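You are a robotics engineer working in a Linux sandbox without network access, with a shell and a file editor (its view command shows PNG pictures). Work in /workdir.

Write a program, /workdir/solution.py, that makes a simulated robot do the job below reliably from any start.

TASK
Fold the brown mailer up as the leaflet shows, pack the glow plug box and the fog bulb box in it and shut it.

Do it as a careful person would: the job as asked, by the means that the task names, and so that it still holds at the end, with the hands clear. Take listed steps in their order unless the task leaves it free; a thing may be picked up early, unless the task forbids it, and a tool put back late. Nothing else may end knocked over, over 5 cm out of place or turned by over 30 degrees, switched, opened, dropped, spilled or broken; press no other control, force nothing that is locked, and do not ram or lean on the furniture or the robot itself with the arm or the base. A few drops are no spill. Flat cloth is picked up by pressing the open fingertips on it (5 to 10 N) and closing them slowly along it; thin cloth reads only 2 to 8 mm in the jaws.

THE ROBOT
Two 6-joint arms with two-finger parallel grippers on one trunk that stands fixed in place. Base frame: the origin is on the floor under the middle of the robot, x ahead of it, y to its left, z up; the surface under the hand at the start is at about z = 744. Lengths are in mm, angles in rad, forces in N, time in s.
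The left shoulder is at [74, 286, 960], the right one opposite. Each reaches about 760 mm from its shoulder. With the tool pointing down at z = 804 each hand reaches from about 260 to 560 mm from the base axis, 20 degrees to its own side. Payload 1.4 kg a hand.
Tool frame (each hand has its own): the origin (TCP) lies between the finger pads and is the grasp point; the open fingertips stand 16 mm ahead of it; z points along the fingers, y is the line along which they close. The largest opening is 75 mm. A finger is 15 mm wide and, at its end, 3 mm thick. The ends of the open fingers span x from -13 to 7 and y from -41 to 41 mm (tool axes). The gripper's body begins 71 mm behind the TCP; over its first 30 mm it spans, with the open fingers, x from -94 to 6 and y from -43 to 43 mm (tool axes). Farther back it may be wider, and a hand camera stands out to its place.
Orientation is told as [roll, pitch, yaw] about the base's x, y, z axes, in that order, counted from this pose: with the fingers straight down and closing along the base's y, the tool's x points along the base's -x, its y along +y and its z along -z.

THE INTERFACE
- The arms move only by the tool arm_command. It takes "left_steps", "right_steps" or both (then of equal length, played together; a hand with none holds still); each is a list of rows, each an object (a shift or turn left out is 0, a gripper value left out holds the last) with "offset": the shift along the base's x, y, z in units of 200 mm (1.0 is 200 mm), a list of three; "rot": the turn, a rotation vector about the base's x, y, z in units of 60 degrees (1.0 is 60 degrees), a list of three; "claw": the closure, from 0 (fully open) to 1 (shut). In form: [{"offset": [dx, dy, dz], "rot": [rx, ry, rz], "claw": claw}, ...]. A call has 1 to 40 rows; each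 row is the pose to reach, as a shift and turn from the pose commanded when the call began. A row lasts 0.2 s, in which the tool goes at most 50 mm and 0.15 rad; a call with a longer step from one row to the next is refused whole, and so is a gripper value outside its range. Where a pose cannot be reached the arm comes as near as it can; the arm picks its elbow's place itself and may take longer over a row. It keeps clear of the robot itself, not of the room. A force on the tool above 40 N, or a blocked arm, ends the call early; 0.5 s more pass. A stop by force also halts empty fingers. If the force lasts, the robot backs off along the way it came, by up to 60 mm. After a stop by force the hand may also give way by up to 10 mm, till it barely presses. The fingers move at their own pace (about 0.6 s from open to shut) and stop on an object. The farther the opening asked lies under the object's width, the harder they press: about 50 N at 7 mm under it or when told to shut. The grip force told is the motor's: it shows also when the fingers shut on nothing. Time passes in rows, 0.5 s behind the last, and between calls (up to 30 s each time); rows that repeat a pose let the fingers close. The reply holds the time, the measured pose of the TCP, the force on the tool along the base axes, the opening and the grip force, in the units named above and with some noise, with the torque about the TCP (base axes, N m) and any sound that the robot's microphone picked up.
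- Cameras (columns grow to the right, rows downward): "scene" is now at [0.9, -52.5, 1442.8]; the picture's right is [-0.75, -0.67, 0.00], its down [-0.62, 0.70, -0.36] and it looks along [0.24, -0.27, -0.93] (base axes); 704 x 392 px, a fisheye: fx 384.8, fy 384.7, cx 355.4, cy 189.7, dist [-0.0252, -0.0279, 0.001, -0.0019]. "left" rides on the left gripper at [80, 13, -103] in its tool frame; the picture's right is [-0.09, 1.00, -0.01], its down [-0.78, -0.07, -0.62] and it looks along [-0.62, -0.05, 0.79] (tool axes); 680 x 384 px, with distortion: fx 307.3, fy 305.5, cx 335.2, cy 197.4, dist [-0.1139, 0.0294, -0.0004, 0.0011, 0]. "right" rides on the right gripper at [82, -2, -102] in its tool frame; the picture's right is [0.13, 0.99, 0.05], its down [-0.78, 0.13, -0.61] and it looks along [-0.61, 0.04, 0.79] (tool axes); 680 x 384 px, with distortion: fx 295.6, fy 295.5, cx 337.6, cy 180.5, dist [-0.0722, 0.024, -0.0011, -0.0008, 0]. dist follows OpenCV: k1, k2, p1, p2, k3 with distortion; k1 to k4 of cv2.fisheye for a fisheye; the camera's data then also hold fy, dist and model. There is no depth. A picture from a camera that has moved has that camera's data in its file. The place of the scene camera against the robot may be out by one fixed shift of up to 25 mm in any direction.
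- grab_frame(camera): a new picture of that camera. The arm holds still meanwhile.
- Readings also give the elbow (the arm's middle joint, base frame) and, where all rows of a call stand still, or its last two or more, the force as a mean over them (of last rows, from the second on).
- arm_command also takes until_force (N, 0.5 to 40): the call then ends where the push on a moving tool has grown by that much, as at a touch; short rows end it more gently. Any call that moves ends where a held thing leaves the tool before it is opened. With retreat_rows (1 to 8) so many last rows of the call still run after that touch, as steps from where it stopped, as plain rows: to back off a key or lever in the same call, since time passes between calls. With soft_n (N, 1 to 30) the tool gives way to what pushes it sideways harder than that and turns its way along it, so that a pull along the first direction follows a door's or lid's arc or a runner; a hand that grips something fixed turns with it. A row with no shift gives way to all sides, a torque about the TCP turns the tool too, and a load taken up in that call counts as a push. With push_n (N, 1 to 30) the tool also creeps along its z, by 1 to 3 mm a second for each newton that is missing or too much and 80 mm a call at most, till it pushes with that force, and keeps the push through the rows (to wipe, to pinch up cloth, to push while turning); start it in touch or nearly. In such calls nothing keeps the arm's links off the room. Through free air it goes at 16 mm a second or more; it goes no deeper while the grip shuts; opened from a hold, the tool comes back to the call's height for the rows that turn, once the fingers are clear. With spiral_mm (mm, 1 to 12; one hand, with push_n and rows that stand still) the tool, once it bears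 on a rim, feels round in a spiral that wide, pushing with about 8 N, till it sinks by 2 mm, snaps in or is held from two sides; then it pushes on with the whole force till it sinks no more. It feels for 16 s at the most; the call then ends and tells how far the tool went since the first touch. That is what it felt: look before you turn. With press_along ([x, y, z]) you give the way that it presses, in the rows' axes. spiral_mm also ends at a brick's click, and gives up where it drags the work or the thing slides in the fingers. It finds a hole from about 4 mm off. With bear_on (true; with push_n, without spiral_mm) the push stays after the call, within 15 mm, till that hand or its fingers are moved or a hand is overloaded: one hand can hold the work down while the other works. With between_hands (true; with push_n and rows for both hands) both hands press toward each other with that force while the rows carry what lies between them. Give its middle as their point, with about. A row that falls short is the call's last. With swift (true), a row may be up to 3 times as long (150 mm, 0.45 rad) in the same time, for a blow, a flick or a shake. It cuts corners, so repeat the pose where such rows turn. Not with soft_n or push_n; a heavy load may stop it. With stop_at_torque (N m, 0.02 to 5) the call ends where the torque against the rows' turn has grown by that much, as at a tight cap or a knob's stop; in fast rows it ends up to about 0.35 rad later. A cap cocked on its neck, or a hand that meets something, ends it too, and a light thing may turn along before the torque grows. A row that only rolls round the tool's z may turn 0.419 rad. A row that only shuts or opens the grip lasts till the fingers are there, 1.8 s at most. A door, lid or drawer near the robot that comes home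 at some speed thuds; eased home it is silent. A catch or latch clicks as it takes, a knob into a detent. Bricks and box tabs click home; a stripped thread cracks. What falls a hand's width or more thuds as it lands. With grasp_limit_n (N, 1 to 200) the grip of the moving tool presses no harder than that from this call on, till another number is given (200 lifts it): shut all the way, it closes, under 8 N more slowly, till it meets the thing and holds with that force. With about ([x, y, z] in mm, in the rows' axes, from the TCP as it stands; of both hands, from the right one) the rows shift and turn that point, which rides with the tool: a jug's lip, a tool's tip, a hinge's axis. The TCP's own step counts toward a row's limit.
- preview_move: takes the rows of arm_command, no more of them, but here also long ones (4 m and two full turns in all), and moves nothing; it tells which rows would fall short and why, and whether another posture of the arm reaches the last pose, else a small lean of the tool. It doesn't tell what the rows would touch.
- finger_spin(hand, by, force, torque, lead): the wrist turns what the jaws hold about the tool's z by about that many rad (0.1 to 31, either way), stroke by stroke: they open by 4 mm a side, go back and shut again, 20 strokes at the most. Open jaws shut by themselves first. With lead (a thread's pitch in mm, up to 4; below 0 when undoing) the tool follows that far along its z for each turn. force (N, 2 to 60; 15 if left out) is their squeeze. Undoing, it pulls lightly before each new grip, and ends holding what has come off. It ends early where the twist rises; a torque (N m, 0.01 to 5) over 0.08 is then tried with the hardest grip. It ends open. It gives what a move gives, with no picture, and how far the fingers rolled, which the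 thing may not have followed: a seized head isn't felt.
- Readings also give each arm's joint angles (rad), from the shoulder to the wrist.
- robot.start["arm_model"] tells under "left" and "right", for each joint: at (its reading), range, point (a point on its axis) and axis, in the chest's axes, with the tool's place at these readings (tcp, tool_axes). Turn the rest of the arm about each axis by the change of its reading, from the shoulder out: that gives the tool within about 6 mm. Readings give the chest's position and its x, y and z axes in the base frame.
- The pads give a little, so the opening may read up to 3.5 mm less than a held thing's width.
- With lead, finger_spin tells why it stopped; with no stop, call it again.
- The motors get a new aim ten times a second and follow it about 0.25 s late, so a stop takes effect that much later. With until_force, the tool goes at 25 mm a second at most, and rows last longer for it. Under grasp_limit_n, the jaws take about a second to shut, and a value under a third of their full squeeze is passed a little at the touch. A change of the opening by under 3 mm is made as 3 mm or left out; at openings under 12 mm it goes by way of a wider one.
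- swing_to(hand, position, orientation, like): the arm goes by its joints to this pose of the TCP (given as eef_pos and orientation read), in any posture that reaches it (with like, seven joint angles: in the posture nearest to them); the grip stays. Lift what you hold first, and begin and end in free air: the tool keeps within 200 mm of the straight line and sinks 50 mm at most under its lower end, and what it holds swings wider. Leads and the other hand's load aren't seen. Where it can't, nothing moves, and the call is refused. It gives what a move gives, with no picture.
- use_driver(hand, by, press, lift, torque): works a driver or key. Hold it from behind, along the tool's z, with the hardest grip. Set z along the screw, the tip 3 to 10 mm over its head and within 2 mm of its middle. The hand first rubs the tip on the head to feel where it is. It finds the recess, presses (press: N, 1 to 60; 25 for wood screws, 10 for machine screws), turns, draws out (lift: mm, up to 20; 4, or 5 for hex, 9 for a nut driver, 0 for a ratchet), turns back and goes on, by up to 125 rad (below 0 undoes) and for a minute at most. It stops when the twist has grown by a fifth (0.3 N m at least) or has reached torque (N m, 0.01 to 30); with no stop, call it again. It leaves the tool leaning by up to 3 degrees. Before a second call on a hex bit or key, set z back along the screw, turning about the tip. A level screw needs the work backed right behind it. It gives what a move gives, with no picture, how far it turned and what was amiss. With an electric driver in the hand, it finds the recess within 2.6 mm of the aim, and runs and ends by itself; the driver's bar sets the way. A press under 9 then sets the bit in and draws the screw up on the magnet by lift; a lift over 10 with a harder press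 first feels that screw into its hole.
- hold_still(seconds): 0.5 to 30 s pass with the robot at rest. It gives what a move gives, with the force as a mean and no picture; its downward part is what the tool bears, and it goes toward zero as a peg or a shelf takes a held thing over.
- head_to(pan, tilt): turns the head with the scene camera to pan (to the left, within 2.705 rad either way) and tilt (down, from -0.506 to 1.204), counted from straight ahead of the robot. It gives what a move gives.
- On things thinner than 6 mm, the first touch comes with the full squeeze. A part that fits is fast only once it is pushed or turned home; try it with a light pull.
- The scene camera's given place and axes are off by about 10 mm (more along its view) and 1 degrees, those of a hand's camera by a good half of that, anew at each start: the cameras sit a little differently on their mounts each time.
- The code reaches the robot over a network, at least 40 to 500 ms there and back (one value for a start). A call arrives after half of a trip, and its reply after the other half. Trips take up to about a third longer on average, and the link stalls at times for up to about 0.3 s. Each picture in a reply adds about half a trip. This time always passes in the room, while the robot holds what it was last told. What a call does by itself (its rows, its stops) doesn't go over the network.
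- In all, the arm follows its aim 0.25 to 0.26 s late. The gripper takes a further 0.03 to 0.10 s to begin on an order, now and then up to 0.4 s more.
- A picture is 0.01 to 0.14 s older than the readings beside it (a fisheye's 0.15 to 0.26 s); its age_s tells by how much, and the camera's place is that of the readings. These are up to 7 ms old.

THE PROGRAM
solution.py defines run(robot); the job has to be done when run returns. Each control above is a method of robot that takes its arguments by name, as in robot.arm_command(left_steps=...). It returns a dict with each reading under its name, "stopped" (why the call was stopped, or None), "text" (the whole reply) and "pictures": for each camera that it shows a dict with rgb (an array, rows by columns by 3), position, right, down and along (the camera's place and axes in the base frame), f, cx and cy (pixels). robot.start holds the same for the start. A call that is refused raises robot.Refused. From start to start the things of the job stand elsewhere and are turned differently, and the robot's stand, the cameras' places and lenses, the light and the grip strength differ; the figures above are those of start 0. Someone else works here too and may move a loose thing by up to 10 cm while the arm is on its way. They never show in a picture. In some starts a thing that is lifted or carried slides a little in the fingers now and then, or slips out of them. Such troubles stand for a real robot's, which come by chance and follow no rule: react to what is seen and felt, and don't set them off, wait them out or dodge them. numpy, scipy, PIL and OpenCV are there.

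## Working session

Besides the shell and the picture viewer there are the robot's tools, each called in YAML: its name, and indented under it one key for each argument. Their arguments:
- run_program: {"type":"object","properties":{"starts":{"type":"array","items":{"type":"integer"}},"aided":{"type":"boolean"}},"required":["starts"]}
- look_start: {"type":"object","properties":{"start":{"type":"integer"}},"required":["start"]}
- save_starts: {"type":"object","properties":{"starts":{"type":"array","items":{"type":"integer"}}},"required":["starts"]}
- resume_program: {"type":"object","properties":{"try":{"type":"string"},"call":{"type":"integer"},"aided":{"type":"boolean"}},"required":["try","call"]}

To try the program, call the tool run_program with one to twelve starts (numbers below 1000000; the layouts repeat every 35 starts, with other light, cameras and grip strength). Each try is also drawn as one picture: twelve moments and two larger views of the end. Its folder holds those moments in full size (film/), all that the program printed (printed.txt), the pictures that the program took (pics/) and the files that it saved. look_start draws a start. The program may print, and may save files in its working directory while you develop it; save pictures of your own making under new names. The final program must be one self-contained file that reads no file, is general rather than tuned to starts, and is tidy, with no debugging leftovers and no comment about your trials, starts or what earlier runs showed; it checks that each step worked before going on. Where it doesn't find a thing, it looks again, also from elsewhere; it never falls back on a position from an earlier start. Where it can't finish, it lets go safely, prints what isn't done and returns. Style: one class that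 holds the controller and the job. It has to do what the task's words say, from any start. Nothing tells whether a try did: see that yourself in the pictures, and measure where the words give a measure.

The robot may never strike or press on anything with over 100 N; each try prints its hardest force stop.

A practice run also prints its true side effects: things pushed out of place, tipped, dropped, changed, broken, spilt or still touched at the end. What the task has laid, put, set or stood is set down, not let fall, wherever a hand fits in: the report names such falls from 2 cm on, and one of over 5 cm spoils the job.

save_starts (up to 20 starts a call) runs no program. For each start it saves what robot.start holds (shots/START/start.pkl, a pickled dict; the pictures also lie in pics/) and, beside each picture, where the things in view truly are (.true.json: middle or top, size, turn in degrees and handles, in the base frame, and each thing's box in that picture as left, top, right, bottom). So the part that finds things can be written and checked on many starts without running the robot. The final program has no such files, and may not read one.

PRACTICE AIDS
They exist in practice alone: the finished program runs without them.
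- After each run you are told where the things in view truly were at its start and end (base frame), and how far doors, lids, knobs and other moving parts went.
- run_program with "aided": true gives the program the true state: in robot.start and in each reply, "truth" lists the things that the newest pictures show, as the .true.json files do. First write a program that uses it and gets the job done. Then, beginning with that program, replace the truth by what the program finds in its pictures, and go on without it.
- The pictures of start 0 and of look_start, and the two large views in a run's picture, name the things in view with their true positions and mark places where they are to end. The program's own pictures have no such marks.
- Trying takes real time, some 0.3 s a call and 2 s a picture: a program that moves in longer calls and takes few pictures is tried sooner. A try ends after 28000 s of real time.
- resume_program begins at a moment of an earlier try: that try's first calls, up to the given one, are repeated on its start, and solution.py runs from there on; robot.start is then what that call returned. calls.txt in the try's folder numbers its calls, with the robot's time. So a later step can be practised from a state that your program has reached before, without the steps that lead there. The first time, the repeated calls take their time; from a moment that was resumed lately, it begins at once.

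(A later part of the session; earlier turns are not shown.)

```bash
cd /workdir && cat src/b_motion.py src/c_calib.py src/d_slide.py
```

```text
class MailerJob:
    """The controller of the two arms and the job that they do."""

    def __init__(self, robot):
        self.robot = robot
        self.reading = robot.start
        self.arm_error = {hand: np.zeros(len(ARM_DOUBT)) for hand in SIDE}
        self.mount = {hand: inv(self.read_pose(hand)) @ stated_camera(robot.start['pictures'][hand])
                      for hand in SIDE}
        self.ordered = {hand: self.read_pose(hand) for hand in SIDE}
        self.opening = {hand: OPEN for hand in SIDE}
        self.mailer = pose((400, 0, 742))     # till it is seen, a frame over the table to move the hands in
        self.folds = {}
        self.boxes = {}
        self.clicks = 0
        self.scene_camera = None

    # ------------------------------------------------------------------------------------- motion
    def read_pose(self, hand):
        axes = Rotation.from_euler('xyz', self.reading[hand + '_orientation']).as_matrix() @ DOWN
        return pose(self.reading[hand + '_eef_pos'], axes, (0, 0, -TIP_AHEAD))

    @staticmethod
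    def corrected(hand, read, error):
        """Where a hand truly is when it reads this pose."""
        tip = pose_for(hand, joints_for(hand, read)[0] + error[6:12])
        return pose(tip[:3, 3] + error[:3], turn(error[3:6]) @ tip[:3, :3])

    def as_read(self, hand, tip):
        """What a hand reads when it is at this pose in the mailer's frame, and its joints' room."""
        error, tip = self.arm_error[hand], self.mailer @ tip
        joints, room = joints_for(hand, pose(tip[:3, 3] - error[:3], turn(-error[3:6]) @ tip[:3, :3]))
        read = pose_for(hand, joints - error[6:12])
        return read, min(room + .06, joints_for(hand, read)[1])

    def where(self, hand):
        """The hand's pose in the mailer's frame."""
        return inv(self.mailer) @ self.corrected(hand, self.read_pose(hand), self.arm_error[hand])

    def goal(self, hand):
        """The pose last ordered, in the mailer's frame."""
        return inv(self.mailer) @ self.corrected(hand, self.ordered[hand], self.arm_error[hand])

    def within_reach(self, hand, tip, point=(0, 0, 0), room=.03):
        """The pose, leaning about its point as far as the robot's beam and the wrist's range demand."""
        place = carry(tip, point)
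        for _ in range(40):
            if beam_room(self.as_read(hand, tip)[0]) > 0:
                break
            tip = pose(place, turn(.015 * self.mailer[1, :3]) @ tip[:3, :3], point)
        out = place - carry(inv(self.mailer), (60, 300 * SIDE[hand], 0))
        for tilt in range(50):
            leaning = pose(place, aim(0, tilt, np.degrees(np.arctan2(out[1], out[0]))) @ DOWN @ tip[:3, :3], point)
            if self.as_read(hand, leaning)[1] > room:
                return leaning
        return tip

    def station(self, hand, place, axes, opening=0., finger=0, force=None, lowest=True):
        """What to order for a fingertip (-1, 1 or 0 for the middle) to be at a place and push with a force.

        With lowest, the place's height is that of the tip's lowest corner. The joints are springs,
        so the force comes from ordering them beyond the place."""
        point = np.array([-1.5, finger * opening / 2, 0])
        faces = (0, 3 * finger) if finger else (-opening / 2 - 3, opening / 2 + 3)
        tip = self.within_reach(hand, pose(place, axes, point), point, .05)
        tip[2, 3] -= lowest * min(tip[2, :3] @ (x, y, 0) for x in (-8, 8) for y in faces)
        if force is None:
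            return tip, opening
        joints = joints_for(hand, self.mailer @ tip)[0]
        places = np.array([carry(pose_for(hand, joints + nudge), point) for nudge in 1e-4 * np.eye(7, 6)])
        torques = (places[:6] - places[6]) / 1e-4 @ self.mailer[:3, :3] @ force
        return inv(self.mailer) @ pose_for(hand, joints + torques / JOINT_STIFFNESS), opening

    def sided(self, hand, place, axes, opening=0., finger=0, force=None, lowest=True):
        """A station told as for the left hand; the right hand gets its mirror image."""
        flip = np.diag([1, SIDE[hand], 1])
        return self.station(hand, flip @ place, flip @ axes @ flip, opening, finger * SIDE[hand],
                            None if force is None else flip @ force, lowest)

    def move(self, paths, pace=40., rest=0, **options):
        """Plays a path for each named hand, all in step, and tells whether they ran to their ends.

        A path is a list of stations in the mailer's frame: poses, or pairs of pose and opening.
        A row goes pace mm at most and turns in proportion; rest rows of standing still follow."""
        swing = .035 + pace / 450
        rows = {hand: [(self.goal(hand), self.opening[hand])] for hand in paths}
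        for stations in zip(*paths.values()):
            legs, count = {}, 1
            for hand, station in zip(paths, stations):
                start, was = rows[hand][-1]
                end, opening = station if isinstance(station, tuple) else (station, was)
                step = to_vector(inv(start) @ end)
                count = max(count, int(np.ceil(max(norm(step[:3]) / pace, norm(step[3:]) / swing) - 1e-6)))
                legs[hand] = start, end, was, opening
            for hand, (start, end, was, opening) in legs.items():
                rows[hand] += [(between(start, end, share), was + share * (opening - was))
                               for share in np.arange(1, count + 1) / count]
        tracks = {hand: self.track(hand, path + path[-1:] * (rest + 1)) for hand, path in rows.items()}
        for _ in range(5):
            long = np.flatnonzero(np.max([row_lengths(hand, track) for hand, track in tracks.items()], 0) > 1)
            tracks = {hand: np.insert(track, long + 1, (track[long] + track[long + 1]) / 2, 0) for hand, track in tracks.items()}
        return self.play({hand: with_lead(hand, track) for hand, track in tracks.items()}, options)

    def track(self, hand, path):
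        """The joint angles and the opening for each row of a path."""
        reads = [self.ordered[hand]] + [self.as_read(hand, self.within_reach(hand, tip))[0] for tip, _ in path[1:]]
        return np.array([[*joints_for(hand, read)[0], opening] for read, (_, opening) in zip(reads, path)])

    def play(self, rows, options):
        """Sends rows to the arms. Card that springs out of the jaws ends a call, which is then taken up again."""
        length = len(next(iter(rows.values())))
        if length > MOST_ROWS:
            return all(self.play({hand: path[first:first + MOST_ROWS] for hand, path in rows.items()}, options)
                       for first in range(0, length, MOST_ROWS))
        meant = {hand: rows.get(hand, [(self.ordered[hand], self.opening[hand])] * length) for hand in SIDE}
        steps = {}
        for hand, path in rows.items():
            start = self.ordered[hand]
            steps[hand + '_steps'] = [
                {'offset': ((read - start)[:3, 3] - TIP_AHEAD * (read - start)[:3, 2]).dot(1 / 200).tolist(),
                 'rot': (to_vector(read @ inv(start))[3:] / np.radians(60)).tolist(),
                 'claw': float(np.clip(1 - opening / OPEN, 0, 1))} for read, opening in path]
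        self.reading = self.robot.arm_command(**steps, **options)
        self.clicks += self.reading['text'].count('click')
        stopped = self.reading['stopped'] or ''
        for hand, path in rows.items():
            self.ordered[hand], self.opening[hand] = path[-1]
        short = [hand for hand in SIDE if stopped or f'{hand} hand out of reach' in self.reading['text']]
        self.ordered.update({hand: self.read_pose(hand) for hand in short})
        if 'left the tool' not in stopped:
            return not short
        row = min(int(re.search(r'\d+', stopped)[0]), length) - 1
        return self.play({hand: [(between(self.ordered[hand], path[row][0], share), path[row][1])
                                 for share in (1 / 3, 2 / 3)] + path[row:] for hand, path in meant.items()}, options)

    def shift(self, hand, by, **options):
        return self.move({hand: [pose(by) @ self.goal(hand)]}, **options)

    def settle(self, hand):
        """Makes up for what the joints' friction has kept a free hand short of its goal."""
        miss = (self.goal(hand) - self.where(hand))[:3, 3]
        if norm(miss) > 1.5:
            self.shift(hand, miss, rest=1)

    def in_room(self, place, axes):
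        """A pose given in the robot's base frame, in the mailer's frame."""
        return inv(self.mailer) @ pose(place, axes)

    def park(self, *hands):
        """Takes hands out of the head camera's view of the table."""
        self.move({hand: [(self.in_room((230, 400 * SIDE[hand], 960), aim(30 * SIDE[hand])), OPEN)]
                   for hand in hands or SIDE})

    # -------------------------------------------------------------- the flat blank as a yardstick
    def picture(self, camera):
        return self.robot.grab_frame(camera=camera)['pictures'][camera]

    def eye(self, camera):
        """Where a camera truly is in the room."""
        if camera == 'scene':
            return self.scene_camera
        return self.mailer @ self.where(camera) @ self.mount[camera] @ from_vector(self.arm_error[camera][12:])

    def top_view(self, picture, image, cell, height):
        """An image of the head camera laid out on a level plane: rows along x from 0, columns along y from -800."""
        x, y = np.mgrid[0:1000:cell, -800:800:cell]
        return sample(image, project(picture, self.scene_camera, np.stack([x, y, 0 * x + height], -1)))

    def search_blank(self, picture):
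        """The flat blank's rough pose in a picture of the head camera, or None."""
        cell, half, height = 5, 60, self.mailer[2, 3]
        warmth, light = (self.top_view(picture, image, cell, height) for image in warmth_and_light(picture))
        middle = np.s_[60:140, 80:240]
        warmth = warmth - np.nanpercentile(warmth[middle], 35)
        card = np.float32((warmth > .15) & (warmth < .8) & (light > np.nanpercentile(light[middle], 45)))
        card, best = np.pad(card, half), (.6, None)
        for yaw in range(0, 360, 3):
            shape = np.zeros((2 * half + 1, 2 * half + 1), np.float32)
            for *_, outline in PANELS.values():
                corners = outline @ flat_pose(0, 0, 0, yaw)[:2, :2].T / cell + half
                cv2.fillPoly(shape, [np.int32(np.round(16 * corners[:, ::-1]))], 1, shift=4)
            scores = cv2.matchTemplate(card, 2 * shape - cv2.dilate(shape, np.ones((9, 9))), cv2.TM_CCORR)
            row, column = np.unravel_index(scores.argmax(), scores.shape)
            if scores.max() / shape.sum() > best[0]:
                best = scores.max() / shape.sum(), flat_pose(row * cell, column * cell - 800, height, yaw)
        return best[1]

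    def find_blank(self):
        """Turns the head till it has the flat blank in view."""
        self.park()
        for pan, tilt in ((0, 1.03), (.3, 1.03), (-.3, 1.03), (0, .8)):
            self.reading = self.robot.head_to(pan=pan, tilt=tilt)
            picture = self.picture('scene')
            self.scene_camera = stated_camera(picture)
            found = self.search_blank(picture)
            if found is not None:
                self.mailer = found
                return
        raise Failure('the flat mailer is nowhere to be seen')

    def calibrate(self):
        """Looks at the blank from many sides and works out the errors of both arms and all cameras."""
        views = [((330, 130, 130), 0, 0, 0), ((340, 130, 70), 10, 28, 10), ((430, 170, 100), -10, 25, -70),
                 ((400, 200, 60), -10, 45, -80), ((480, 170, 100), -70, 22, -45), ((420, 160, 110), -120, 8, -110),
                 ((390, 230, 80), -90, 20, -90), ((340, 160, 80), -50, 0, 0)]
        middle = carry(self.mailer, (50, 0, 0))
        shift = np.array([np.clip(middle[0] - 450, -70, 20), np.clip(middle[1], -70, 70), middle[2]])
        shots = {hand: [] for hand in SIDE}
        for place, yaw, tilt, toward in views:
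            self.move({hand: [self.in_room(shift + np.multiply(place, (1, sign, 1)), aim(sign * yaw, tilt, sign * toward))]
                       for hand, sign in SIDE.items()}, rest=1)
            for hand in SIDE:
                shots[hand].append(self.picture(hand))
        sights, tips = {}, {}
        for hand, pictures in shots.items():
            fits = [register_on_blank(picture, inv(self.mailer) @ stated_camera(picture)) for picture in pictures]
            sights[hand] = [(stated_camera(picture) @ inv(self.mount[hand]), camera)
                            for picture, (camera, agreeing) in zip(pictures, fits) if agreeing > 80]
            brightest = np.float32(np.max([picture['rgb'][..., 0] for picture in pictures], 0))
            tips[hand] = [find_fingertip(brightest, near)
                          for near in project(pictures[0], self.mount[hand], FINGER_CORNERS)]
        if min(map(len, sights.values())) < 5:
            return False

        def unpack(x):
            return self.mailer @ flat_pose(*x[:4]), dict(zip(SIDE, x[4:].reshape(2, -1) * ARM_DOUBT))

        def misses(x):
            mailer, errors = unpack(x)
            result = []
            for hand, error in errors.items():
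                mount = self.mount[hand] @ from_vector(error[12:])
                result += list((project(shots[hand][0], mount, FINGER_CORNERS) - tips[hand]).ravel() / .4)
                for read, camera in sights[hand]:
                    miss = to_vector(mount @ inv(mailer @ camera) @ self.corrected(hand, read, error))
                    result += list(miss / [.7, .7, .7, .003, .003, .003])
            return np.r_[x[4:], result]

        fit = least_squares(misses, np.zeros(4 + 2 * len(ARM_DOUBT)), loss='soft_l1', f_scale=2.5, max_nfev=25)
        self.mailer, self.arm_error = unpack(fit.x)
        camera, agreeing = self.overview()
        self.scene_camera = self.mailer @ camera
        return agreeing > 200 and np.percentile(abs(fit.fun), 90) < 3

    def overview(self):
        self.park()
        return register_on_blank(self.picture('scene'), inv(self.mailer) @ self.scene_camera, 25)

    def find_table(self):
        """Notes what bounds the free part of the table: its near edge, and the foot of the bright leaflet."""
        cell, picture = 2, self.picture('scene')
        warmth, light = (self.top_view(picture, image, cell, self.mailer[2, 3]) for image in warmth_and_light(picture))
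        around = carry(self.mailer, RIM + 25 * RIM_OUT)[:, 1::-1] / cell + (800 / cell, 0)
        things = cv2.dilate(np.uint8(abs(warmth - np.nanmedian(sample(warmth, around))) > .2), np.ones((13, 13)))
        slope = np.nan_to_num(gaussian_filter1d(np.log(light + 20), 1, 0, order=1)) * (things == 0)
        ridge = abs(slope) == cv2.dilate(abs(slope), np.ones((5, 1)))
        x, y = np.mgrid[0:1000:cell, -800:800:cell]
        near = ridge & (abs(slope) > .02) & (x > BEAM_SHADOW) & (abs(y) < 550)
        far = ridge & (slope > .04) & (x > 520) & (x < 900) & (abs(y) < 450)
        self.edge = strongest_line(x[near], y[near], 100, 400)[0]
        line, ends = strongest_line(x[far], y[far], 540, 900)
        self.leaflet = np.array([(np.polyval(line, y), y) for y in np.arange(ends[0] - 40, ends[1] + 40, 10)])

    # -------------------------------------------------------------------------------- making room
    def drag(self, ways, yaws, press, over):
        """Presses shut fingers on a thing and takes it along, each hand through places in the room.

        The fingertips trail, so that friction eases them instead of wedging them, and their lag is made up at the end."""
        def at(hand, step, height=0., down=0., along=0.):
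            heading = ways[hand][-1] - ways[hand][0]
            axes = pitched(aim(yaws[step], -12, np.degrees(np.arctan2(heading[1], heading[0]))), 10)
            tip = self.in_room(ways[hand][step] + (0, 0, height), axes)
            force = along * heading / (norm(heading) + 3) - (0, 0, down)
            return self.station(hand, tip[:3, 3], tip[:3, :3], force=force @ self.mailer[:3, :3])

        done = (self.move({hand: [at(hand, 0, height) for height in (over, 25)] for hand in ways})
                and self.move({hand: [at(hand, 0, 5), at(hand, 0, 0, press)]
                               + [at(hand, step, 0, press, .6 * press) for step in range(len(yaws))] for hand in ways}, pace=16))
        for _ in range(2):
            lags = {hand: (carry(inv(self.mailer), way[-1]) - self.where(hand)[:3, 3]) * (1, 1, 0) for hand, way in ways.items()}
            done = (done and max(map(norm, lags.values())) > 5
                    and self.move({hand: [pose(lag) @ self.goal(hand)] for hand, lag in lags.items()}, pace=10))
        self.move({hand: [pose((0, 0, rise)) @ self.where(hand) for rise in (0, 20, over)] for hand in ways}, pace=25)

    def on_table(self, places):
        """How far places lie behind the table's near edge."""
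        return places[..., 0] - np.polyval(self.edge, places[..., 1])

    def leaflet_room(self, mailer):
        """How far the mailer at a pose stays from the leaflet, which leans back."""
        poses = panel_poses(self.folds)
        corners = carry(mailer, np.vstack([carry(poses[name], np.c_[panel[3], 0 * panel[3][:, 0]]) for name, panel in PANELS.items()]))
        gaps = self.leaflet - corners[:, None, :2] + np.outer(corners[:, 2] - mailer[2, 3], (.2, 0))[:, None]
        return np.maximum(gaps[..., 0], abs(gaps[..., 1]) - 5).min()

    def workplace(self, best, yaw):
        """The pose ahead of the robot, near a distance, where the mailer is on the table and clear of the leaflet."""
        def merit(mailer):
            borne = self.on_table(carry(mailer, [(-45, 70, 0), (-45, -70, 0)] + [(-85, -160, 0)] * bool(yaw))).min()
            return min(borne, self.leaflet_room(mailer), 25) - .2 * abs(mailer[0, 3] - best)

        return max((flat_pose(x, 0, self.mailer[2, 3], yaw) for x in range(best - 20, 430, 5)), key=merit)

    def slide_toward(self, target, most_turn):
        """One stroke that takes the mailer toward a pose, with the hands on the spots where they reach best."""
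        start, flat = self.mailer, self.folds.get('back', 0) < 10
        twist = np.clip(yaw_of(inv(start) @ target), -most_turn, most_turn)
        ways = [[pose((1 - share) * carry(start, HUB) + share * (carry(target, HUB) - (nearer, 0, 0)),
                      turn([0, 0, np.radians(yaw_of(start) + share * angle)]), HUB) for share in np.linspace(0, 1, 7)]
                for angle, nearer in ((twist, 0), (twist, 15), (twist, 30), (0, 30))]
        way = max(ways, key=lambda way: min(12, *map(self.leaflet_room, way[1:])))
        spots = np.array([(x, y, CARD) for x in range(-80, 241, 20) for y in range(-180, 181, 20)
                          if abs(x) <= 20 or flat and abs(y) <= 60])
        places = np.array([carry(frame, spots) for frame in way])
        unfit = (norm(places[..., :2] - (400, 0), axis=2) + abs(places[..., 0] - 400)
                 + 10 * np.maximum(0, np.maximum(25 - self.on_table(places), 315 - places[..., 0]))).max(0)
        crowded = 10 * np.maximum(0, 215 - (places[:, :, None, 1] - places[:, None, :, 1]).min(0))
        chosen = divmod((unfit + unfit[:, None] + crowded).argmin(), len(spots))
        strokes = norm(places[-1] - places[0], axis=1)[:, None] + .1
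        places[-1] += (places[-1] - places[-2]) * 6 / strokes * np.interp(strokes, (0, 7, 50), (0, 8, 26))     # fingers slip
        self.drag({hand: places[:, spot] for hand, spot in zip(SIDE, chosen)},
                  np.linspace(-.5, .5, len(way)) * yaw_of(inv(start) @ way[-1]), 6, 50 if flat else 110)
        self.mailer = way[-1]

    def lies_at(self, target):
        return norm((self.mailer - target)[:2, 3] / (14, 20)) < 1 and abs(yaw_of(inv(self.mailer) @ target)) < 5

    def box_hands(self):
        """Which hand looks after which box."""
        return dict(zip(sorted(self.boxes, key=lambda kind: -self.boxes[kind][0][1, 3]), SIDE))

    def is_parked(self, hand, kind):
        box, size = self.boxes[kind]
        return (min(carry(box, BOX_CORNERS * size)[:, 1] * SIDE[hand]) > WORK_WIDTH
                and self.handier_end(hand, box, BOX_PITCH[kind])[1] > .04)

    def draw_box_near(self, hand, kind):
        """Drags a box that the hand can't get astride of a little way."""
        box, size = self.boxes[kind]
        top = carry(box, (0, 0, size[2]))
        way = (max(380, np.polyval(self.edge, 350 * SIDE[hand]) + 80), 350 * SIDE[hand], top[2]) - top
        yaw = np.copysign(90, top[1] - 300 * SIDE[hand])
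        self.drag({hand: top + np.outer((-3, 40, 85), way / norm(way))}, [yaw] * 3, 3, 60)

    def park_box(self, hand, kind):
        """Gets a box on its way to the side, and tells whether there was room for that."""
        y, pitch = (WORK_WIDTH + 45) * SIDE[hand], BOX_PITCH[kind]
        spot = flat_pose(max(360, np.polyval(self.edge, y) + 85), y, self.mailer[2, 3], 0)
        if np.any(np.all(abs(carry(inv(spot) @ self.mailer, RIM)[:, :2]) < (65, 45), 1)):
            return False
        if self.handier_end(hand, self.boxes[kind][0], pitch)[1] < .03:
            self.draw_box_near(hand, kind)
        else:
            if self.take_box(hand, kind, pitch):
                self.move({hand: [self.by_box(hand, spot, pitch, height=22)]}, pace=25)
                self.move({hand: [self.by_box(hand, spot, pitch, height=5)]}, pace=8)
            self.move({hand: [(pose((0, 0, rise)) @ self.where(hand), OPEN) for rise in (0, 0, 0, 0, 60)]}, pace=25, grasp_limit_n=200)
        self.park(hand)
        return True

    def make_room(self):
        """Sets the boxes aside and lays the blank askew ahead of the robot, as front and back wall are best raised."""
        target = self.workplace(365, 32)
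        for _ in range(16):
            self.park()
            self.look()
            for kind in BOX_HUE:
                self.search_box(kind)
            self.tbox(); log('at',self.mailer[:2,3],'%.0f'%yaw_of(self.mailer),'to',target[0,3])
            astray = [(hand, kind) for kind, hand in self.box_hands().items() if not self.is_parked(hand, kind)]
            if not astray and self.lies_at(target):
                return
            if not any(self.park_box(*both) for both in astray):
                self.slide_toward(target, 0 if astray else 60)
        raise Failure('there is no room to fold the mailer')
```

```bash
cd /workdir && cat src/e_fold.py src/h_job.py
```

```text
    # ------------------------------------------------------------------------ ways to handle card
    def hold_down(self, hand, spot, axes, force=24., over=110):
        """Presses shut fingers on a spot of the mailer."""
        self.move({hand: [self.sided(hand, (*spot, z), axes) for z in (over, 25)]})
        self.move({hand: [self.sided(hand, (*spot, CARD), axes, force=(0, 0, -push)) for push in (0, 3, force)]}, pace=10)

    def withdraw(self, *hands, over=110):
        """Takes the load off hands, lifts them and brings them to their sides of the mailer."""
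        eased = {hand: self.where(hand) for hand in hands}
        self.move({hand: [eased[hand], pose((0, 0, max(over - eased[hand][2, 3], 1))) @ eased[hand],
                          self.in_room((330, 290 * SIDE[hand], self.mailer[2, 3] + 150), aim(0, 10, 0))]
                   for hand in hands}, pace=35)

    def lift_edge(self, hand, way, pushes, pitches, opening):
        """Sets the outer fingertip on the table beside an edge, and takes the edge along a way by friction."""
        def at(place, force=None, pitch=pitches[0]):
            return self.sided(hand, place, pitched(aim(0, 6, -90), pitch), opening, 1, force)

        beside = way[0] + (0, 8, 0)
        self.move({hand: [at(beside + (0, 0, z)) for z in (80, 15)]})
        self.move({hand: [at(beside), at(beside, (0, 0, -4))]}, pace=8, rest=1)
        self.move({hand: [at(way[0], (0, -7, -4)), at(way[0], (0, -5, -3))]}, pace=8)
        self.move({hand: list(map(at, way, pushes, pitches))[1:]}, pace=8)

    # ------------------------------------------------------------------------ front and back wall
    def raise_front(self):
        """The wall's crease is too stiff to lift it by its edge, so an ear serves as a handle."""
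        hand, ear = 'right', 'right front ear'
        self.hold_down('left', (-22, 60), aim(-105, 20, -110))
        angles = np.arange(0, 61, 10)
        way = [on_panel('front ear', (-80, 148.2, 0), 0, angle) for angle in angles]
        self.lift_edge(hand, way, -4.5 * np.c_[0 * angles, cos(angles), sin(angles)], 0 * angles, 60)
        self.folds[ear] = 25

        def under(angle, depth, push):
            place = on_panel('front ear', (-84, 148.2, 0), 0, angle) - (0, 0, depth)
            return self.sided(hand, place, aim(0, 15, -90), min(60, 105 - angle), 1, (0, -push * cos(angle), 0))

        self.move({hand: [self.sided(hand, place, aim(0, 10, -90), 60, 1) for place in ((-80, 135, 52), (-84, 156, 30), (-84, 156, 6))]
                   + [under(angle, max(15, angle - 58), 2) for angle in (22, 35, 50, 65, 80)]}, pace=10)
        self.folds[ear] = 75
        for start, end, rest in ((0, 50, 22), (21, 71, 36), (35, 85, 45)):
            self.grip_ear(start, 37)
            self.move({hand: [self.by_ear(angle, pull=2) for angle in np.linspace(start, end, 9)]}, pace=10)
            self.folds['front'] = end
            self.move({hand: [self.by_ear(angle) for angle in np.linspace(end, rest, 5)]}, pace=10)
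            self.folds['front'] = rest

    def grip_ear(self, angle, pitch):
        self.move({'right': [(self.goal('right'), 24)]})
        self.grip_pitch = angle + pitch
        self.move({'right': [self.by_ear(angle, 24)] * 2 + [self.by_ear(angle)]}, pace=15, rest=1)
        self.folds['right front ear'] = 90

    def by_ear(self, angle, opening=0., pull=0.):
        """The right hand's station at the front ear, with the front wall at an angle to the table."""
        return self.sided('right', on_panel('front', (-80, 96, 17), angle), aim(0, self.grip_pitch - angle, 0), opening,
                          force=(pull * sin(angle), 0, pull * cos(angle)))

    def under_flap(self, angle, bend=0., push=0., off=(0, 0, 0)):
        """The left hand's station with its lower finger under the side of the tuck flap."""
        axes = aim(0, 62, -90)
        place = on_panel('flap', (236, 83, -8 * sin(angle + bend)), angle, bend) + 22 * axes[:, 2] + off
        return self.sided('left', place, axes, OPEN, 1, push * np.array([-sin(angle), 0, cos(angle)]))

    def raise_back(self):
        """Rocks the blank up by its ear to get a finger under the tuck flap, then lifts lid and back wall."""
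        self.grip_ear(44, 4)
        self.withdraw('left')
        self.move({'left': [self.under_flap(6, off=(0, 34, z)) for z in (70, 0)]}, pace=30)
        self.move({'right': [self.by_ear(angle) for angle in (30, 20, 12)]}, pace=10)
        self.move({'left': [self.under_flap(6)]}, pace=15)
        self.move({'right': [self.by_ear(angle) for angle in (20, 30)] + [self.by_ear(30, 24)]}, pace=10)
        self.move({'right': [(pose(by) @ self.goal('right'), 60) for by in ((0, -14, 0), (-10, -14, 55))]}, pace=20)
        self.folds['right front ear'] = 51
        self.hold_down('right', (-12, 25), aim(-85, 24, -25), 20)
        self.move({'left': [self.under_flap(angle, min(12, angle - 5), 1.5) for angle in range(10, 81, 5)]}, pace=16)
        self.folds.update(back=80, lid=13)
        self.move({'left': [self.under_flap(*both) for both in ((70, 8), (60, 5), (50, 2), (40, 0), (32, 0))]
                   + [self.under_flap(32, off=(0, 70, 0))]}, pace=12)
        self.folds.update(back=42, lid=0)
        self.withdraw('left', over=150)
        self.withdraw('right')

    def by_wall(self, hand, angle, opening=0., up=0., depth=27.):
        """A hand's station astride the front wall, on its own side of the mailer."""
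        steep = max(angle, 56)
        axes = pitched(aim(-90, 22, -90), (90 - steep) * (1 - up / 110))
        place = on_panel('front', (-56.5 - depth, 60, CARD / 2), angle) - (0, 0, 4)
        place += (53 - depth) / 2 * sin(steep - angle) * np.array([-sin(steep), 0, -cos(steep)])
        place[2] = max(place[2] - opening / 2 * cos(steep), 7)
        return self.sided(hand, place + (-min(up, 45) * cos(steep), 0, up), axes, opening)

    def grip_front(self, hand, angle):
        """Takes hold of the front wall and sets it to an angle."""
        now = self.folds['front']
        self.move({hand: [self.by_wall(hand, now, 46, up) for up in (110, 45)]})
        self.folds['front'] = max(now, 56)
        self.move({hand: [self.by_wall(hand, now, opening) for opening in (46, 30, 17, 17)]
                   + [self.by_wall(hand, self.folds['front'])]}, pace=14, rest=1)
        self.turn_front(hand, angle)

    def turn_front(self, hand, angle):
        self.move({hand: [self.by_wall(hand, step) for step in np.linspace(self.folds['front'], angle, 4)]}, pace=10)
        self.folds['front'] = angle

    def release_front(self, hand, angle=56):
        self.turn_front(hand, angle)
        self.move({hand: [self.by_wall(hand, angle - 12, 40, up) for up in (0, 0, 45, 70)]}, pace=16)
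        self.withdraw(hand)

    def behind_flap(self, hand, angle, bend=0., push=0., out=0.):
        """A hand's station with its shut fingers lying behind the side of the tuck flap."""
        axes = aim(0, 66, -90)
        thick = np.interp(angle + bend, (0, 90, 150), (8, 8, 5))
        place = on_panel('flap', (236, 83 + out, -thick), angle, bend) + 22 * axes[:, 2]
        return self.sided(hand, place + (0, 0, np.interp(angle, (80, 120), (0, 8))), axes,
                          force=push * np.array([-sin(angle), 0, cos(angle)]))

    def set_back(self):
        """Bends the back wall far over, so that it springs back to about upright."""
        self.hold_down('right', (-5, 146), aim(0, 32, -75))
        start = self.folds['back'] - 12
        self.move({'left': [self.behind_flap('left', start, out=out) for out in (90, 0)]}, pace=30)
        for _ in range(5):
            self.move({'left': [self.behind_flap('left', angle, min(14, (angle - start) / 3), 1.5)
                                for angle in np.linspace(start, 139, 14)]}, pace=20)
            self.folds.update(back=139, lid=14)
            self.move({'left': [self.behind_flap('left', angle, (angle - 70) / 5) for angle in np.linspace(135, 68, 9)]}, pace=12)
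            self.folds.update(back=80, lid=0)
            start = 68
        self.shift('left', (0, 90, 0), pace=25)
        self.withdraw(*SIDE)

    def nudge_back(self, hand):
        start = self.folds['back'] - 10
        self.move({hand: [self.behind_flap(hand, start, out=out) for out in (90, 0)]}, pace=30)
        self.move({hand: [self.behind_flap(hand, angle) for angle in (70, 80, 90, 96, 90, 85, 80, 75, 70)]}, pace=8)
        self.move({hand: [self.behind_flap(hand, 70, out=90)]})

    def lean_lid(self, hand):
        """Bends the lid back while the back wall is held, which takes its wings out of the side walls' way."""
        self.move({hand: [self.behind_flap(hand, 110, out=out) for out in (90, 0)]}, pace=30)
        self.move({hand: [self.behind_flap(hand, angle) for angle in (95, 77, 90, 102)]}, pace=12)
        self.move({hand: [self.behind_flap(hand, 102, out=100)]})
        self.folds['lid'] = -8

    # ---------------------------------------------------------------------------- ears and sides
    def fold_ear(self, hand, wall):
        """Bends an ear far over with shut fingers, so that it springs back to about square."""
        def behind(angle, push=0., up=0., gap=0.):
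            point = (72, 134, -7) if wall == 'back' else (-75, 134, -7 - gap)
            place, ahead = (on_panel(wall + ' ear', point, self.folds[wall], angle + more) for more in (0, 1))
            yaw = np.interp(angle, (0, 120), (0, 48))
            axes = aim(yaw, 48, yaw - 90) if wall == 'back' else pitched(aim(0, 20, -90), min(.75 * yaw, 26))
            return self.sided(hand, place - up * axes[:, 2], axes, force=push * (ahead - place) / norm(ahead - place))

        ear = f'{hand} {wall} ear'
        start, end = self.folds.get(ear, 0) - 20, 184 if wall == 'back' else 156
        self.folds['back'] = min(self.folds['back'], 72)
        self.move({hand: [behind(start, up=up, gap=20) for up in (110, 50)]})
        self.move({hand: [behind(start, gap=20)] + [behind(angle, 1.5) for angle in np.linspace(start + 10, end, 14)]}, pace=10)
        self.move({hand: [behind(angle) for angle in np.linspace(end - 6, 62, 12)]}, pace=10)
        self.folds[ear] = 90
        self.move({hand: [behind(62, up=80)]})

    def rock_mailer(self, hand, angle):
        """Lifts the side of the mailer that is away from the hand that holds it."""
        edge = (0, 200 * SIDE[hand], 0)
        self.move({hand: [pose(edge, turn([-SIDE[hand] * np.radians(angle), 0, 0]), edge) @ self.goal(hand)]}, pace=10)

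    def by_side(self, hand, y, z, lean, opening=0., push=(0, 0)):
        """A hand's station with its inner fingertip in the plane across the side wall."""
        axes = pitched(aim(0, lean, -90), np.interp(lean, (25, 50), (26, 0)))
        return self.sided(hand, (-6, y, z), axes, opening, -1, (0, *push))

    def under_side(self, hand, angle, push=0., out=0.):
        """A hand's station with shut fingers on the outside of the unrolled side wall."""
        _, y, z = on_panel('outer', (0, 186 + out, -4), angle)
        return self.by_side(hand, y, z, np.interp(angle, (30, 90), (52, 25)), push=(-push * sin(angle), push * cos(angle)))

    def raise_side(self, hand):
        """Gets a finger under a side wall, raises it and lets it spring back halfway."""
        self.move({hand: [self.by_side(hand, 235, z, 52) for z in (70, 20)]})
        self.rock_mailer(OTHER[hand], 7)
        self.move({hand: [self.by_side(hand, y, 8, 52) for y in (228, 188)]}, pace=12)
        self.rock_mailer(OTHER[hand], -7)
        self.move({hand: [self.under_side(hand, angle, 1) for angle in range(10, 91, 10)]}, pace=14)
        self.folds[hand + ' outer'] = 90
        self.move({hand: [self.under_side(hand, angle) for angle in (70, 50, 25)] + [self.under_side(hand, 25, out=60)]}, pace=20)
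        self.folds[hand + ' outer'] = 40

    def roll_side(self, hand):
        """Rolls the inner half of a side wall over the ears, and squeezes the two halves together down at the tabs."""
        self.move({hand: [self.under_side(hand, angle, out=out) for angle, out in ((35, 70), (22, 60), (22, 0))]})
        self.move({hand: [self.under_side(hand, angle, 1) for angle in range(30, 91, 10)]}, pace=14)
        self.folds[hand + ' outer'] = 90
        way = []
        for angle in range(20, 141, 15):
            y, z = 94 - 35 * sin(angle) + 5 * cos(angle), 57 + 35 * cos(angle) + 4 * sin(angle)
            lean = np.interp(angle, (0, 60, 110, 140), (25, 18, 15, 8))
            outer = np.interp(angle, (0, 50, 100, 130), (100, 110, 110, 101))
            way.append(self.by_side(hand, min(y, 63), z, lean, (outer - min(y, 63)) / cos(lean), (0, -2 * sin(angle))))
        self.move({hand: way}, pace=8)
        self.clicks = 0
        self.move({hand: [self.by_side(hand, y, 7, 0, 101 - y) for y in (63, 63, 63, 70, 77, 84)]
                   + [self.by_side(hand, 95, 7, 0)]}, pace=8, rest=1)
        self.folds.update({hand + ' top': 90, hand + ' inner': 90})

    def lock_side(self, hand, lean):
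        """Leans the squeezing jaws, which drives the inner half down, and tells whether its tabs clicked into the floor."""
        self.move({hand: [self.by_side(hand, y, 7, -angle, push=(0, -12))
                          for y, angle in ((95, 0), (110, 7), (114, lean), (114, lean))]}, pace=6)
        return self.clicks > 1

    def leave_side(self, hand):
        self.move({hand: [(self.where(hand), 34)] * 3 + [self.by_side(hand, y, z, 0, opening)
                                                         for y, z, opening in ((78, 12, 34), (45, 30, OPEN), (45, 95, OPEN))]}, pace=20)

    def by_ears(self, hand, place, opening=0., push=0.):
        """A hand's station astride the gap between the two ears on its side."""
        axes = aim(0, 36, 0)
        return self.sided(hand, place + TIP_AHEAD * axes[:, 2], axes, opening, force=(0, 0, -push))

    def pinch_ears(self, hand):
        """Draws both ears of a side down, which sets front and back wall upright, and keeps hold of them."""
        self.move({hand: [self.by_side(hand, 200, 130, 25)] + [self.by_ears(hand, (-3, 95, z), 28) for z in (105, 65)]})
        self.move({hand: [self.by_ears(hand, (-3, 95, 28), 28)]}, pace=14, rest=1)
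        self.settle(hand)
        self.move({hand: [(self.goal(hand), 0)]}, rest=7, grasp_limit_n=12)
        self.move({hand: [self.by_ears(hand, (-4, 95, 15), push=16)]}, pace=6, rest=2)
        self.move({hand: [self.by_ears(hand, (-4, 95, 15), push=6)]}, rest=2, grasp_limit_n=200)

    # ------------------------------------------------------------------------------------ the job
    def fold_ears(self):
        for hand, holder in OTHER.items():
            self.look()
            self.grip_front(holder, 88)
            self.look()
            for wall in ('back', 'front'):
                self.fold_ear(hand, wall)
            self.raise_side(hand)
            self.withdraw(hand)
            if holder == 'right':
                self.release_front(holder)

    def roll_sides(self):
        self.look()
        self.nudge_back('right')
        self.look()
        self.pinch_ears('right')
        self.move({'left': [self.by_wall('left', 88, 36, up) for up in (0, 0, 45, 70)]}, pace=16)
        self.withdraw('left')
        self.lean_lid('left')
        self.look()
        self.roll_side('left')
        self.move({'right': [self.by_ears('right', (-3, 95, z), 28) for z in (21, 21, 21, 65, 105)]
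                   + [self.by_side('right', 200, 130, 25, 28)]}, pace=25)
        if not self.lock_side('left', 20) and not self.lock_side('left', 28): raise Failure('left')
        self.leave_side('left')
        self.withdraw('left')
        self.look()
        self.grip_front('left', 88)
        self.look()
        self.roll_side('right')
        self.move({'left': [self.by_wall('left', 88, 36, up) for up in (0, 0, 45, 70)]}, pace=16)
        self.withdraw('left')
        if not self.lock_side('right', 20) and not self.lock_side('right', 28): raise Failure('right')
        self.leave_side('right')
        self.withdraw('right')

    def fold_lid(self):
        self.folds.update(lid=0, back=90)
        self.grip_lid('right')
        self.turn_lid(['right'], LID_GRIP, 4)
        self.twist('left', 'flap')
        self.crease('left', 'flap')
        self.ease({'left': 'flap'})
        self.twist('left', 'left wing')
        self.crease('left', 'left wing')
        self.turn_lid(['left'], WING_GRIP, 4)
        self.move({'right': [self.by_lid('right', spot, 72, 40) for spot in (LID_GRIP, LID_GRIP, (170, 165, 0))]}, pace=25)
        self.twist('right', 'right wing')
        self.crease('right', 'right wing')
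        self.turn_lid(SIDE, WING_GRIP, 4)
        self.ease({hand: hand + ' wing' for hand in SIDE})

    def square_up(self):
        target = self.workplace(425, 0)
        for _ in range(6):
            self.look()
            if self.lies_at(target):
                return
            self.slide_toward(target, 60)
            self.withdraw(*SIDE)

    def pack(self):
        self.park()
        for kind in BOX_HUE:
            self.search_box(kind)
        hands = self.box_hands()
        side = SIDE[hands[GLOW]]
        log(self.take_box(hands[FOG], FOG, 26))
        width = self.reading[hands[FOG] + '_gripper_width'] + 1
        log(self.put_in(hands[FOG], FOG, 26, 0, (4, -side * (64 - width / 2))))
        log(self.take_box(hands[GLOW], GLOW, 20))
        log(self.put_in(hands[GLOW], GLOW, 20, -90 * side, (-3, side * (26 + width) / 2), (3, side * width / 2)))
```

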